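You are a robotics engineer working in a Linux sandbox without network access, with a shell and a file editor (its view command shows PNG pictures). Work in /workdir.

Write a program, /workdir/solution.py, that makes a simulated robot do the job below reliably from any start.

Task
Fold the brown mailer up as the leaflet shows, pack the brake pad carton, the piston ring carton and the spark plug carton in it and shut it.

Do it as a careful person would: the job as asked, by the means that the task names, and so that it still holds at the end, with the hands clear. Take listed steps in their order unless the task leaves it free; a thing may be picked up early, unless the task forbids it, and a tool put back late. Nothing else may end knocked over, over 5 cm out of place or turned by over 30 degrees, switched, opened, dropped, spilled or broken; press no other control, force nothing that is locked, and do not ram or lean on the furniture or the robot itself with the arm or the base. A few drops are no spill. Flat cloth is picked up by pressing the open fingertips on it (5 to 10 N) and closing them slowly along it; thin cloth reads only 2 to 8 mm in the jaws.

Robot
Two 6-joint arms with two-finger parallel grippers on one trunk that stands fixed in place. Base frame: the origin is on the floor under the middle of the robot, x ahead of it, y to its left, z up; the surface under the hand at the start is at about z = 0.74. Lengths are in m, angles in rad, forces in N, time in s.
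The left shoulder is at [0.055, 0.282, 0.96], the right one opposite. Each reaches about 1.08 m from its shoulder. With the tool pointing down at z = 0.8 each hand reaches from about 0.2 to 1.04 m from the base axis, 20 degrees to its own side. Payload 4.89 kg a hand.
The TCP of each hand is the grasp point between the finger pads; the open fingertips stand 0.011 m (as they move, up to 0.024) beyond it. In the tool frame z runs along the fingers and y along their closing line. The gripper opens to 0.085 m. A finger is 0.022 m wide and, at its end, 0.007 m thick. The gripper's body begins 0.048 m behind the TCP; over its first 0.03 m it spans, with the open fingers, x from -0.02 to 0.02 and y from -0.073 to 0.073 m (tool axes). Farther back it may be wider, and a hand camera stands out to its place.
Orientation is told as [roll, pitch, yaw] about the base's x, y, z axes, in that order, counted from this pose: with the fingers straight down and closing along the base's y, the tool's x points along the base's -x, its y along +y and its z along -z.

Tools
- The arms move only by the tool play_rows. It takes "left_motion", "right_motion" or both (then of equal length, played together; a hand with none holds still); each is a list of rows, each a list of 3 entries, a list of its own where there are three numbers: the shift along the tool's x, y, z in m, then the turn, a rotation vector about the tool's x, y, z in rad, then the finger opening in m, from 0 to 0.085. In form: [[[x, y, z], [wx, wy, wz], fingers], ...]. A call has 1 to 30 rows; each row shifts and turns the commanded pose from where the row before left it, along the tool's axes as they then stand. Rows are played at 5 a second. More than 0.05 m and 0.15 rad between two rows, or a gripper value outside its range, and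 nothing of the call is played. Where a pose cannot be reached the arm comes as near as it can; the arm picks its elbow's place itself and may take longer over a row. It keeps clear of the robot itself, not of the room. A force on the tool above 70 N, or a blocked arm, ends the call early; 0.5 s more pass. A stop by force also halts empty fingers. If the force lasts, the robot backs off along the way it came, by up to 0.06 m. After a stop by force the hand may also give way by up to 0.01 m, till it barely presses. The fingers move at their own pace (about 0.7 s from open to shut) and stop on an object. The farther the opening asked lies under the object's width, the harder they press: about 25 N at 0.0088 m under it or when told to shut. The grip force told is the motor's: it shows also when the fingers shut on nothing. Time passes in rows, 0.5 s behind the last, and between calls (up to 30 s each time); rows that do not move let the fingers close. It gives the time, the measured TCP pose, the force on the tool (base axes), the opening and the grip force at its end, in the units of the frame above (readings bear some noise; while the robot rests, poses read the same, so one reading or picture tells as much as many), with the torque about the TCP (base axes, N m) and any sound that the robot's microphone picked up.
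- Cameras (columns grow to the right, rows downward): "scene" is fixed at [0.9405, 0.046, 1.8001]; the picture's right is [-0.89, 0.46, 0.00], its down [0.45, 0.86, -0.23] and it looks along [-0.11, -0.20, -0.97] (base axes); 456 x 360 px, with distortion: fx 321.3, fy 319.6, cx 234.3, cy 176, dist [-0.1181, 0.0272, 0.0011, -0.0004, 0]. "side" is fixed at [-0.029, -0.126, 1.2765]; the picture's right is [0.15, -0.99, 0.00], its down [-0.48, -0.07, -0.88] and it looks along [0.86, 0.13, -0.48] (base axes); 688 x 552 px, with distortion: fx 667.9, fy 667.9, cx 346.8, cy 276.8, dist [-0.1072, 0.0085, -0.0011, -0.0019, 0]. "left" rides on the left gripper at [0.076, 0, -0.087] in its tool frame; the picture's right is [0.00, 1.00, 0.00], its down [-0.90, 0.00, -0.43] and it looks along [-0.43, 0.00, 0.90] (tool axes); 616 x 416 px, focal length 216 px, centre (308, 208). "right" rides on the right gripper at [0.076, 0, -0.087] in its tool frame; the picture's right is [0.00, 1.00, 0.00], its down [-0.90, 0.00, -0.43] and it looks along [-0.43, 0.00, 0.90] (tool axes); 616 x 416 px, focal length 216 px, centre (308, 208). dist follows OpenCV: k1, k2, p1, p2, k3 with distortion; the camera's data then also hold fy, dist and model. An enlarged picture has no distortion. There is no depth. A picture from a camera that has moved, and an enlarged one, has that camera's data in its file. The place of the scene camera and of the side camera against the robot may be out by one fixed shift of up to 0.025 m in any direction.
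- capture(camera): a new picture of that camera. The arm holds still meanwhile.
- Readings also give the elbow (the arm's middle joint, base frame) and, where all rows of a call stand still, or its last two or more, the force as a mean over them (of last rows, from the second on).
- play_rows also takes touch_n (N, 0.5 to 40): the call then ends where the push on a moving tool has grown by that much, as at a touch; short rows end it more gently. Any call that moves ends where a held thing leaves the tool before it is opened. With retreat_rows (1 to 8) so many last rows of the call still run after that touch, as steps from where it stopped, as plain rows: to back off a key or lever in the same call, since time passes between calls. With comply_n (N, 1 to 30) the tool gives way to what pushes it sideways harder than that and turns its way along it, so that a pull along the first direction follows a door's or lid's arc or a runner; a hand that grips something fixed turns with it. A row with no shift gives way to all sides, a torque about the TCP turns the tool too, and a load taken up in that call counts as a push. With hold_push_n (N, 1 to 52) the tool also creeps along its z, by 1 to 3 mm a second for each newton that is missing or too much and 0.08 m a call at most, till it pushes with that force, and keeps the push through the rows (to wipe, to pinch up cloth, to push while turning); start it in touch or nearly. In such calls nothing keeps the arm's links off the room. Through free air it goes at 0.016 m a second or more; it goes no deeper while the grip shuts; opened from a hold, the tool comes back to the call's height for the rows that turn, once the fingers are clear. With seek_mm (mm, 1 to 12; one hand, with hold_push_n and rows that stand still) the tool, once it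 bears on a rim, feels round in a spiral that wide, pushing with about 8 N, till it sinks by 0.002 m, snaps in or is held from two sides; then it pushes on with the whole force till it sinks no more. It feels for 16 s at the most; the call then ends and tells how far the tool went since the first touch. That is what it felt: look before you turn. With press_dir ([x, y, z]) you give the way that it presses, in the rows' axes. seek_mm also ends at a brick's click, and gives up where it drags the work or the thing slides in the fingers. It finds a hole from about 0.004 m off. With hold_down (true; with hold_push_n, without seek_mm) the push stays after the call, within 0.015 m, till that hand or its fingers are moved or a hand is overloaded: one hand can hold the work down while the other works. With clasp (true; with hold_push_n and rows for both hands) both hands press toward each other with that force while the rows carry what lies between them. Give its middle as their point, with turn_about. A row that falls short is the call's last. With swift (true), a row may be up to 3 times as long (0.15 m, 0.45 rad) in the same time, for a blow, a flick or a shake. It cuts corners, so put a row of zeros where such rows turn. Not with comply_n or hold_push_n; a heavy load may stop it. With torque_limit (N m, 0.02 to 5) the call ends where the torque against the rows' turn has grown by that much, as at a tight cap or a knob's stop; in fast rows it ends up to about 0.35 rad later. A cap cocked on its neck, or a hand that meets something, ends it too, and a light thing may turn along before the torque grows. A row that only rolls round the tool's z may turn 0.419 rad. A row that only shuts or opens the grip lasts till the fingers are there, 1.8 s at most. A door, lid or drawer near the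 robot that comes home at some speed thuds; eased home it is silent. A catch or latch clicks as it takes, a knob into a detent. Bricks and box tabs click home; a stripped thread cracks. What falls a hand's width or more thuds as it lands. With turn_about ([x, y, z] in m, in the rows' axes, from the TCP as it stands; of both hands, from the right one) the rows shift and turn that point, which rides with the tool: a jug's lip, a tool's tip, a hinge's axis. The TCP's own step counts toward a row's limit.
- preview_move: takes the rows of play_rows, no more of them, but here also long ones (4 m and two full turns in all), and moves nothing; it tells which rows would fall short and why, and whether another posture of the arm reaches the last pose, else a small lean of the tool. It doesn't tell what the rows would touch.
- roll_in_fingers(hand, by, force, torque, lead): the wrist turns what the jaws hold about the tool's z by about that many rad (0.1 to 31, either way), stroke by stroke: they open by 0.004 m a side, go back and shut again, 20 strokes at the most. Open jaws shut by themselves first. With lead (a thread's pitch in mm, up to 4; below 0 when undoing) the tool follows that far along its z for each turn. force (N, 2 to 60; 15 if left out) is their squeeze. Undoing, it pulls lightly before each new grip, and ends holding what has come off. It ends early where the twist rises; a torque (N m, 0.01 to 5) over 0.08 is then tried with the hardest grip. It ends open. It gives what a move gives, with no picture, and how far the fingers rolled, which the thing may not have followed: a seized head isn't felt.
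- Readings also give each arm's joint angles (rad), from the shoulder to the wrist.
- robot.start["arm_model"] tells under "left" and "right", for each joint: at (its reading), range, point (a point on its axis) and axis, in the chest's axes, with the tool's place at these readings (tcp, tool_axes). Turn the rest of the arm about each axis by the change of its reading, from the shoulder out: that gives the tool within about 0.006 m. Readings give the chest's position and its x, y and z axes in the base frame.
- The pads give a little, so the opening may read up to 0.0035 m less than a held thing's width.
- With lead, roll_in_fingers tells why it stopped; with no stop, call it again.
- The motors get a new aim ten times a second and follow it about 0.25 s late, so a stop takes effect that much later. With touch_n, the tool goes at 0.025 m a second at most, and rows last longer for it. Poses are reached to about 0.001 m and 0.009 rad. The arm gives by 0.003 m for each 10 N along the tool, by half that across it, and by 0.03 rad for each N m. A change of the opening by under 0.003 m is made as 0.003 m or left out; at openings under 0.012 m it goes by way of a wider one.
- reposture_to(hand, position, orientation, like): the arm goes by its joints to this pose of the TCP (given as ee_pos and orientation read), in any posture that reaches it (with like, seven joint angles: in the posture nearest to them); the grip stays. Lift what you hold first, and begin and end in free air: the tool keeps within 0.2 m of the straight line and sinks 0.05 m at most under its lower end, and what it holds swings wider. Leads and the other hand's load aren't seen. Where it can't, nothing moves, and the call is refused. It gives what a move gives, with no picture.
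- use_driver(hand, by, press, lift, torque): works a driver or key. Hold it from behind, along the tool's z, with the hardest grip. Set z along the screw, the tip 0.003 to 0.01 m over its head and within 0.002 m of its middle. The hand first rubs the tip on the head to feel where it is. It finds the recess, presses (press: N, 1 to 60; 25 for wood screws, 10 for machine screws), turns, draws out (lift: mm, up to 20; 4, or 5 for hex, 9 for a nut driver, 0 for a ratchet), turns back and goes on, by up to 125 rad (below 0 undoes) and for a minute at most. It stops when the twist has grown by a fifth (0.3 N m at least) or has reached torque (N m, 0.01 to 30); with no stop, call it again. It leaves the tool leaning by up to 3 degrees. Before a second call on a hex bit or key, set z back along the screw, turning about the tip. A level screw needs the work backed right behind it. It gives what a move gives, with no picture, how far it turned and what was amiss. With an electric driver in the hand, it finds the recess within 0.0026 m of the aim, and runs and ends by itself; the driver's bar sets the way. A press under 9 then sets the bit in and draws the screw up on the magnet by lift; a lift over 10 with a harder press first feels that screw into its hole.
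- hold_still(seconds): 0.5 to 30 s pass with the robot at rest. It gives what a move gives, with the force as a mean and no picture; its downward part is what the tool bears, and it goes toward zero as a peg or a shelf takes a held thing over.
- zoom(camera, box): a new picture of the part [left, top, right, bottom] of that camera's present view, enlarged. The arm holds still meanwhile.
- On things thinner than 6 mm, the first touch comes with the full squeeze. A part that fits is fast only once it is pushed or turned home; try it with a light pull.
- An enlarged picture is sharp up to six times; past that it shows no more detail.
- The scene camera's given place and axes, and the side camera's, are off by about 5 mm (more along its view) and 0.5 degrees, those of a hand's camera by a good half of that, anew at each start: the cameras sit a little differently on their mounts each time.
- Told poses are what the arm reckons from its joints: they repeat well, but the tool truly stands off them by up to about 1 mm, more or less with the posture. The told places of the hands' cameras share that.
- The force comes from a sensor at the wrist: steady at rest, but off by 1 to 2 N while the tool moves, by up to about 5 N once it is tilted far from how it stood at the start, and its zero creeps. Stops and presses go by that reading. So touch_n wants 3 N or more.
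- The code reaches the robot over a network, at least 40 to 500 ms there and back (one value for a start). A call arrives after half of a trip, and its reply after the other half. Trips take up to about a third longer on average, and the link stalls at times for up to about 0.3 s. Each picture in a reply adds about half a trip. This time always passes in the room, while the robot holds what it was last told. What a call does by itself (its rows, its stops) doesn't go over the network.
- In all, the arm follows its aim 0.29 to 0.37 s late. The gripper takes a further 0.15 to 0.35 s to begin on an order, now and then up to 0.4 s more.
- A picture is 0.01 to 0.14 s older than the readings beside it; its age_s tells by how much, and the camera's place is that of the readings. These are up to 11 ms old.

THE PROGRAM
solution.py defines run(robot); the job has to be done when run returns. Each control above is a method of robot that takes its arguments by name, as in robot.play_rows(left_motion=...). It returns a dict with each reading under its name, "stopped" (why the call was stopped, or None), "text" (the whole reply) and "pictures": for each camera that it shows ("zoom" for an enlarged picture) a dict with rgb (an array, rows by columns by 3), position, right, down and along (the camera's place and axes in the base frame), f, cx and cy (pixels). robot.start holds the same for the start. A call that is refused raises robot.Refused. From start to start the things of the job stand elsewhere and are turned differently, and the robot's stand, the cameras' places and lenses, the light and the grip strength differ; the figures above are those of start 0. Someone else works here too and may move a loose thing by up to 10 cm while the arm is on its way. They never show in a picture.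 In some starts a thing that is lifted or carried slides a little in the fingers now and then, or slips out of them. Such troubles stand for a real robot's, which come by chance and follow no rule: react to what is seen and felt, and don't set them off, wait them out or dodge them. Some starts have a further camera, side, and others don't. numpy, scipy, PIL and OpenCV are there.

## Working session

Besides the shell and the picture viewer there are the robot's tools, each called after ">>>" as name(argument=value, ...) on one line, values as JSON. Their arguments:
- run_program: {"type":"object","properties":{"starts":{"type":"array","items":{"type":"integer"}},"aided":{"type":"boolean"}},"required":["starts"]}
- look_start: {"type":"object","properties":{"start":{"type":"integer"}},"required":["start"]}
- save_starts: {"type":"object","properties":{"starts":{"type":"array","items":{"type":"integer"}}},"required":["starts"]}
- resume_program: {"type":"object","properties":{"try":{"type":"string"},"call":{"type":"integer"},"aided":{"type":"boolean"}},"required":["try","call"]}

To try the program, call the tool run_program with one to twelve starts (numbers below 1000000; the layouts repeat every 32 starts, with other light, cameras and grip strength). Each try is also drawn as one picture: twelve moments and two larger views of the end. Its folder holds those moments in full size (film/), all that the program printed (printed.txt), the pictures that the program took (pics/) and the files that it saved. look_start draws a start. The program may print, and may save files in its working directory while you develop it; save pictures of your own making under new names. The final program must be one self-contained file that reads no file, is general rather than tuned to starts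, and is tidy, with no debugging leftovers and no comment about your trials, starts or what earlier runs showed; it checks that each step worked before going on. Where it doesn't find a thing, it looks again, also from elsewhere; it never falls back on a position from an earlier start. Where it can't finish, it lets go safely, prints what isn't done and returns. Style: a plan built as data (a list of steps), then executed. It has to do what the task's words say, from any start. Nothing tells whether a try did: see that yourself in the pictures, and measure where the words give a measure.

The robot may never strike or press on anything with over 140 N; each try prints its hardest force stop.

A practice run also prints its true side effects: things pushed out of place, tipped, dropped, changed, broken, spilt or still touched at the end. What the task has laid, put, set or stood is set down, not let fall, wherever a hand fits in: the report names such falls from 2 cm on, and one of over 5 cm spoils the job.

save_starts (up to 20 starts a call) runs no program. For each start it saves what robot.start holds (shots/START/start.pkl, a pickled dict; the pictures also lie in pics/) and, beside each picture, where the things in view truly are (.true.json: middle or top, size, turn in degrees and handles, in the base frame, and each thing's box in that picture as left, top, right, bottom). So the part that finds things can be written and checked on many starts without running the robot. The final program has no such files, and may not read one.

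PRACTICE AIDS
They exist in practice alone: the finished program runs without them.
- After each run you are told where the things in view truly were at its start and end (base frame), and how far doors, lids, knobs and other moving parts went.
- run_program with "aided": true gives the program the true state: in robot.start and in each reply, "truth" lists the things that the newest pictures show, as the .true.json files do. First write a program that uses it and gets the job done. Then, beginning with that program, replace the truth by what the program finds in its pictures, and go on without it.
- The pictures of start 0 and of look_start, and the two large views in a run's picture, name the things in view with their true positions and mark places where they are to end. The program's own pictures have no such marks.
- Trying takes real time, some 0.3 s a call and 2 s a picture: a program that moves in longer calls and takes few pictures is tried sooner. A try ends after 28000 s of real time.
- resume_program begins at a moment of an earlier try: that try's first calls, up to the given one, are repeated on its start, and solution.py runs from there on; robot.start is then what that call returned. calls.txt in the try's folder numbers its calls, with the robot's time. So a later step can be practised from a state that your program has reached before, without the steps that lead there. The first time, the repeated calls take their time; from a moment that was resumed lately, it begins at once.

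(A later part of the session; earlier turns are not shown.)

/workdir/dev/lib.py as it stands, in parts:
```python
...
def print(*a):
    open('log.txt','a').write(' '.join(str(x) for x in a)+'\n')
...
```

View /workdir/tmp/slips.png

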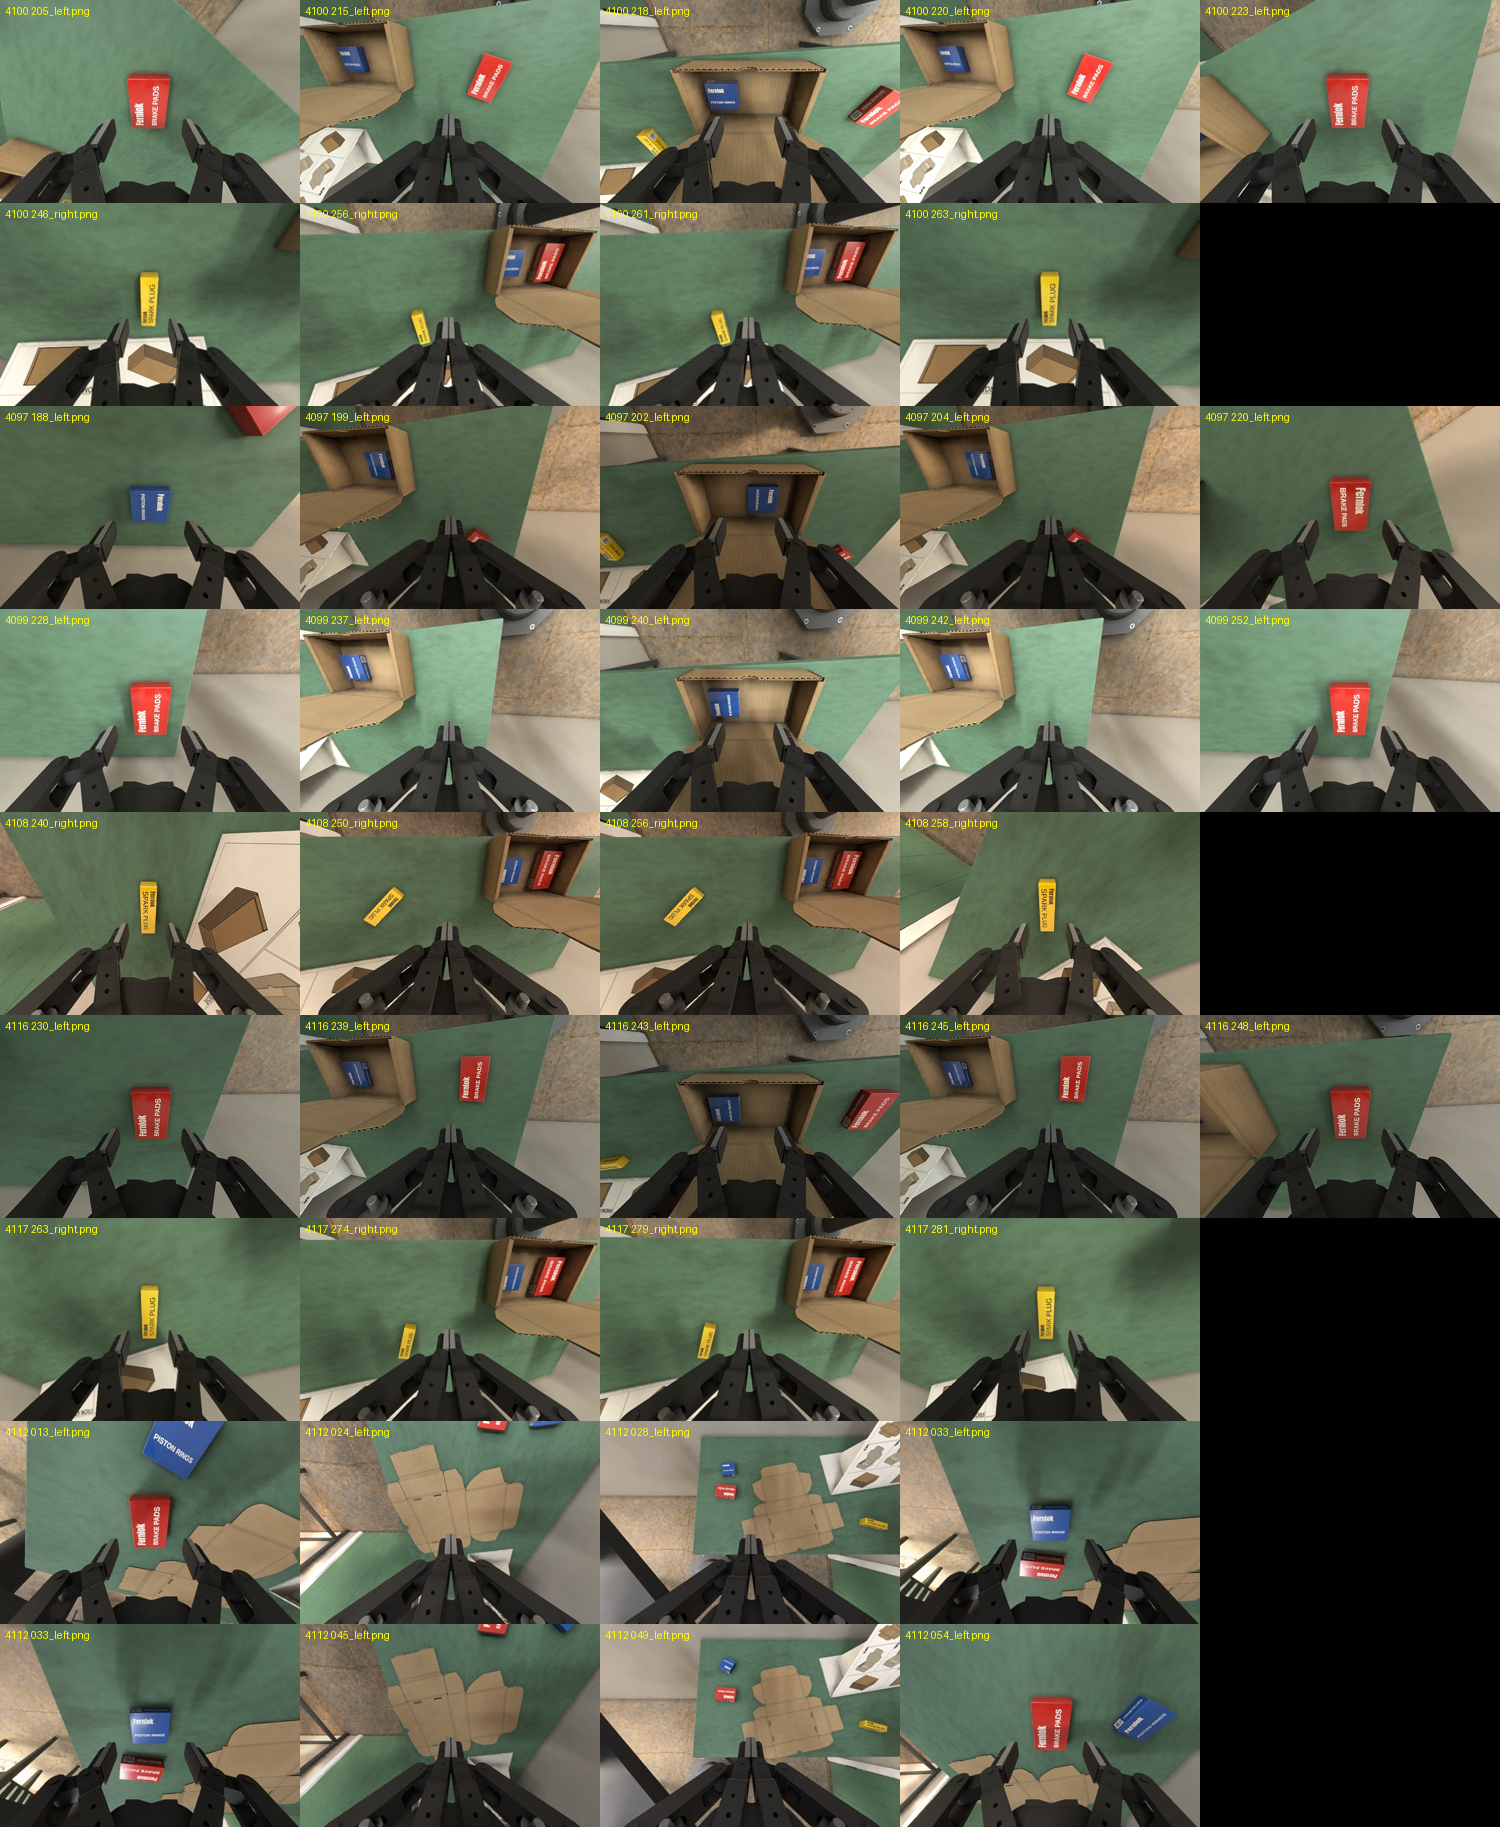

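```bash
cd /workdir && sed -n 8,62p runs/079_start4112/calls.txt | paste - - - ; echo; sed -n 8,40p runs/079_start4113/calls.txt | paste - - -; echo; echo; grep -n -E "^def |^class |^    def |^PLAN|^[A-Z_]+ = \[" src/d_job.py
```

```text
8 20.7 s play_rows	9 23.3 s play_rows	10 23.3 s capture
11 25.3 s play_rows	12 26.9 s play_rows	13 28.2 s play_rows
14 29.5 s play_rows	15 32.1 s play_rows	16 33.6 s play_rows
17 35.1 s play_rows	18 36.9 s play_rows	19 37.0 s capture
20 37.1 s capture	21 45.3 s play_rows	22 45.3 s capture
23 45.4 s capture	24 51.8 s play_rows	25 55.0 s play_rows
26 55.1 s capture	27 57.2 s play_rows	28 58.8 s play_rows
29 60.1 s play_rows	30 61.4 s play_rows	31 66.4 s play_rows
32 67.9 s play_rows	33 69.4 s play_rows	34 72.3 s play_rows
35 72.4 s capture	36 72.5 s capture	37 81.7 s play_rows
38 81.8 s capture	39 81.9 s capture	40 88.3 s play_rows
41 91.8 s play_rows	42 91.9 s capture	43 94.0 s play_rows
44 95.6 s play_rows	45 96.8 s play_rows	46 98.1 s play_rows
47 101.5 s play_rows	48 103.0 s play_rows	49 104.5 s play_rows
50 106.2 s play_rows	51 109.1 s play_rows	52 109.2 s capture
53 109.3 s capture	54 116.0 s play_rows	55 116.1 s capture
56 116.3 s capture	57 118.0 s play_rows	58 120.2 s play_rows
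59 122.4 s play_rows	60 124.2 s play_rows	61 126.7 s play_rows
62 128.2 s play_rows		

8 20.3 s play_rows	9 23.5 s play_rows	10 23.7 s capture
11 25.9 s play_rows	12 27.7 s play_rows	13 29.1 s play_rows
14 30.5 s play_rows	15 32.0 s play_rows	16 33.6 s play_rows
17 35.5 s play_rows	18 37.2 s play_rows	19 40.4 s play_rows
20 40.5 s capture	21 40.7 s capture	22 46.2 s play_rows
23 48.7 s play_rows	24 48.8 s capture	25 50.6 s play_rows
26 52.3 s play_rows	27 53.7 s play_rows	28 55.1 s play_rows
29 57.9 s play_rows	30 59.5 s play_rows	31 61.3 s play_rows
32 63.1 s play_rows	33 66.1 s play_rows	34 66.2 s capture
35 66.5 s capture	36 72.3 s play_rows	37 72.4 s capture
38 72.6 s capture	39 74.5 s play_rows	40 76.8 s play_rows


3:def camera_pose(point, azimuth, lean=(0, 0)):
15:class Job:
18:    def __init__(self, robot):
26:    def views(self, *sides):
30:    def views_from(self, poses):
35:    def views_of_blank(self):
40:    def see_mailer(self, views, bent=()):
65:    def see_cartons(self, views, cartons=CARTONS):
71:    def see_blank(self):
76:    def search(self):
87:    def find_mailer(self):
100:    def survey(self):
113:    def stand_by(self):
126:    def view_of_inside(self, side, aside=0):
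135:    def here(self, spot):
139:    def past_lid(self, side, pose):
143:    def lift_over(self, spot):
146:    def holding(self, grasp, spot, lift=0, gap=None):
150:    def check_grip(self, grasp):
154:    def hover(self, side, carton, depth):
173:    def grip(self, grasp, spot):
182:    def pick_up(self, carton, depth):
195:    def set_down(self, grasp, spot, lowest=0):
205:    def park(self, carton, route):
217:    def slide(self, hold, spots):
242:    def bring_to_edge(self):
259:    def raise_back_wall(self):
279:    def crease_back_wall(self):
290:    def hold_floor(self):
295:    def raise_front_wall(self):
306:    def sweep_ears(self, side, front_slope):
316:    def fold_right_ears(self):
321:    def fold_left_ears(self):
326:    def pinch(self, side, pose, what):
331:    def take_front_wall(self):
337:    def leave_front_wall(self):
342:    def take_left_wall(self):
347:    def get_under_side(self, side):
357:    def roll_over(self, side):
366:    def pinch_lining(self, side):
378:    def seat_tabs(self, side):
392:    def set_back_wall(self):
401:    def lock_wall(self, side):
424:    def find_inside(self, carton, side):
437:    def carry_in(self, carton, depth, berth):
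451:    def push(self, side, carton, start, x):
464:    def pack(self, carton, depth):
486:    def take_tuck(self, side):
491:    def fold_wing(self, side):
499:    def hold_left_wall(self):
503:    def fold_tuck(self):
513:    def shut(self):
538:    def release(self, side):
549:    def draw_back(self, side):
558:    def let_go(self):
567:    def check(self, step):
577:    def perform(self, step):
599:PLAN = [
622:def run(robot):
```

```bash
cd /workdir && tail -90 solution.py
```

```text
            with suppress(Trouble):
                hands.move(side, at_height(hands.pose(side), 0), touch_n=5)
        hands.squeeze[side] = 0
        if gripping:
            hands.move(side, with_gap(hands.pose(side), min(hands.gap(side) + 10, 85)), None, None)

    def draw_back(self, side):
        """Takes a low hand back the way that it points or, where it can't go there, up."""
        hands, pose = self.hands, self.hands.pose(side)
        if pose[2] < 200:
            try:
                hands.move(side, shifted(pose, *-70 * tool_axes(pose)[:, 2]), step=20)
            except Trouble:
                hands.move(side, at_height(hands.pose(side), pose[2] + 70), step=20)

    def let_go(self):
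        hands = self.hands
        for side in sorted(HANDS, key=lambda side: side == hands.holding_down):
            hands.settle(side)
            for action in (self.release, self.draw_back):
                with suppress(Trouble):
                    action(side)
        hands.holding_down = None

    def check(self, step):
        """Looks at the mailer, and returns the step's creases that are not as they should be."""
        if step.action is Job.survey:
            return []
        if self.site.raised() or self.site.at_work(3):
            self.see_mailer(self.stand_by(), {name: np.mean(span) for name, span in step.folds.items()})
        else:
            self.see_blank()
        return [name for name, (low, high) in step.folds.items() if not low <= self.site.folds.get(name, 0) <= high]

    def perform(self, step):
        """Tries a step until it has worked. Returns None then, or else the last trouble."""
        trouble = None
        for _ in range(TRIES):
            try:
                if trouble:
                    self.let_go()
                    if isinstance(trouble, Lost):
                        self.find_mailer()
                    self.check(step)
                step.action(self, *step.arguments)
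                for name in self.check(step):
                    raise Trouble(f"the {name} panel does not stand as it should")
                return None
            except (Trouble, self.robot.Refused) as error:
                trouble = error
        return trouble


# A step's `folds` are the ranges that creases have to be seen in when it is done.
Step = namedtuple("Step", "title action arguments folds")

PLAN = [
    Step("find the things", Job.survey, (), {}),
    Step("slide the mailer to the table's edge", Job.bring_to_edge, (), {}),
    Step("raise the back wall", Job.raise_back_wall, (), {"back": (48, 72)}),
    Step("crease the back wall", Job.crease_back_wall, (), {"back": (87, 100)}),
    Step("raise the front wall", Job.raise_front_wall, (), {"front": (55, 85)}),
    Step("fold in the right ears", Job.fold_right_ears, (),
         {"back": (60, 100), "front": (40, 80), "right back ear": (75, 100), "right front ear": (75, 100)}),
    Step("fold in the left ears", Job.fold_left_ears, (),
         {"front": (55, 85), "left back ear": (75, 100), "left front ear": (75, 100)}),
    Step("roll the left wall over and lock it", Job.lock_wall, (LEFT,),
         {"back": (80, 96), "front": (78, 98), "left wall": (80, 100)}),
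    Step("roll the right wall over and lock it", Job.lock_wall, (RIGHT,), {"right wall": (80, 100)}),
    Step("pack the piston ring carton", Job.pack, (PISTON, 14), {}),
    Step("pack the brake pad carton", Job.pack, (BRAKE, 17), {}),
    Step("pack the spark plug carton", Job.pack, (SPARK, 10), {}),
    Step("fold the lid's right wing", Job.fold_wing, (RIGHT,), {"right wing": (70, 110)}),
    Step("fold the lid's left wing", Job.fold_wing, (LEFT,), {"left wing": (70, 110)}),
    Step("fold the tuck flap", Job.fold_tuck, (), {"tuck": (35, 70)}),
    Step("shut the lid", Job.shut, (), {"lid": (78, 104)}),
]


def run(robot):
    job = Job(robot)
    for number, step in enumerate(PLAN):
        trouble = job.perform(step)
        if trouble:
            with suppress(robot.Refused):
                job.let_go()
            print(f"Stopped: {trouble}.")
            print("Not done: " + "; ".join(step.title for step in PLAN[number:]) + ".")
            return
    print("The mailer is folded, packed and shut.")
```

```bash
cd /workdir && python3 - <<'E'
from PIL import Image
im=Image.open('start0/pics/000_side.png'); print(im.size)
E
ls tmp | grep -i leaf; ls runs/*/pics/*zoom* 2>/dev/null | head -5; python3 -m py_compile solution.py && md5sum solution.py; cat runs/078_*/printed.txt runs/079_*/printed.txt | sort | uniq -c
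```

```text
(688, 552)
runs/003_start0/pics/002_zoom.json
runs/003_start0/pics/002_zoom.png
runs/003_start0/pics/003_zoom.json
runs/003_start0/pics/003_zoom.png
runs/003_start0/pics/004_zoom.json
4bd3b2238c7485a74eeb9a837967bdd5  solution.py
     24 The mailer is folded, packed and shut.
```

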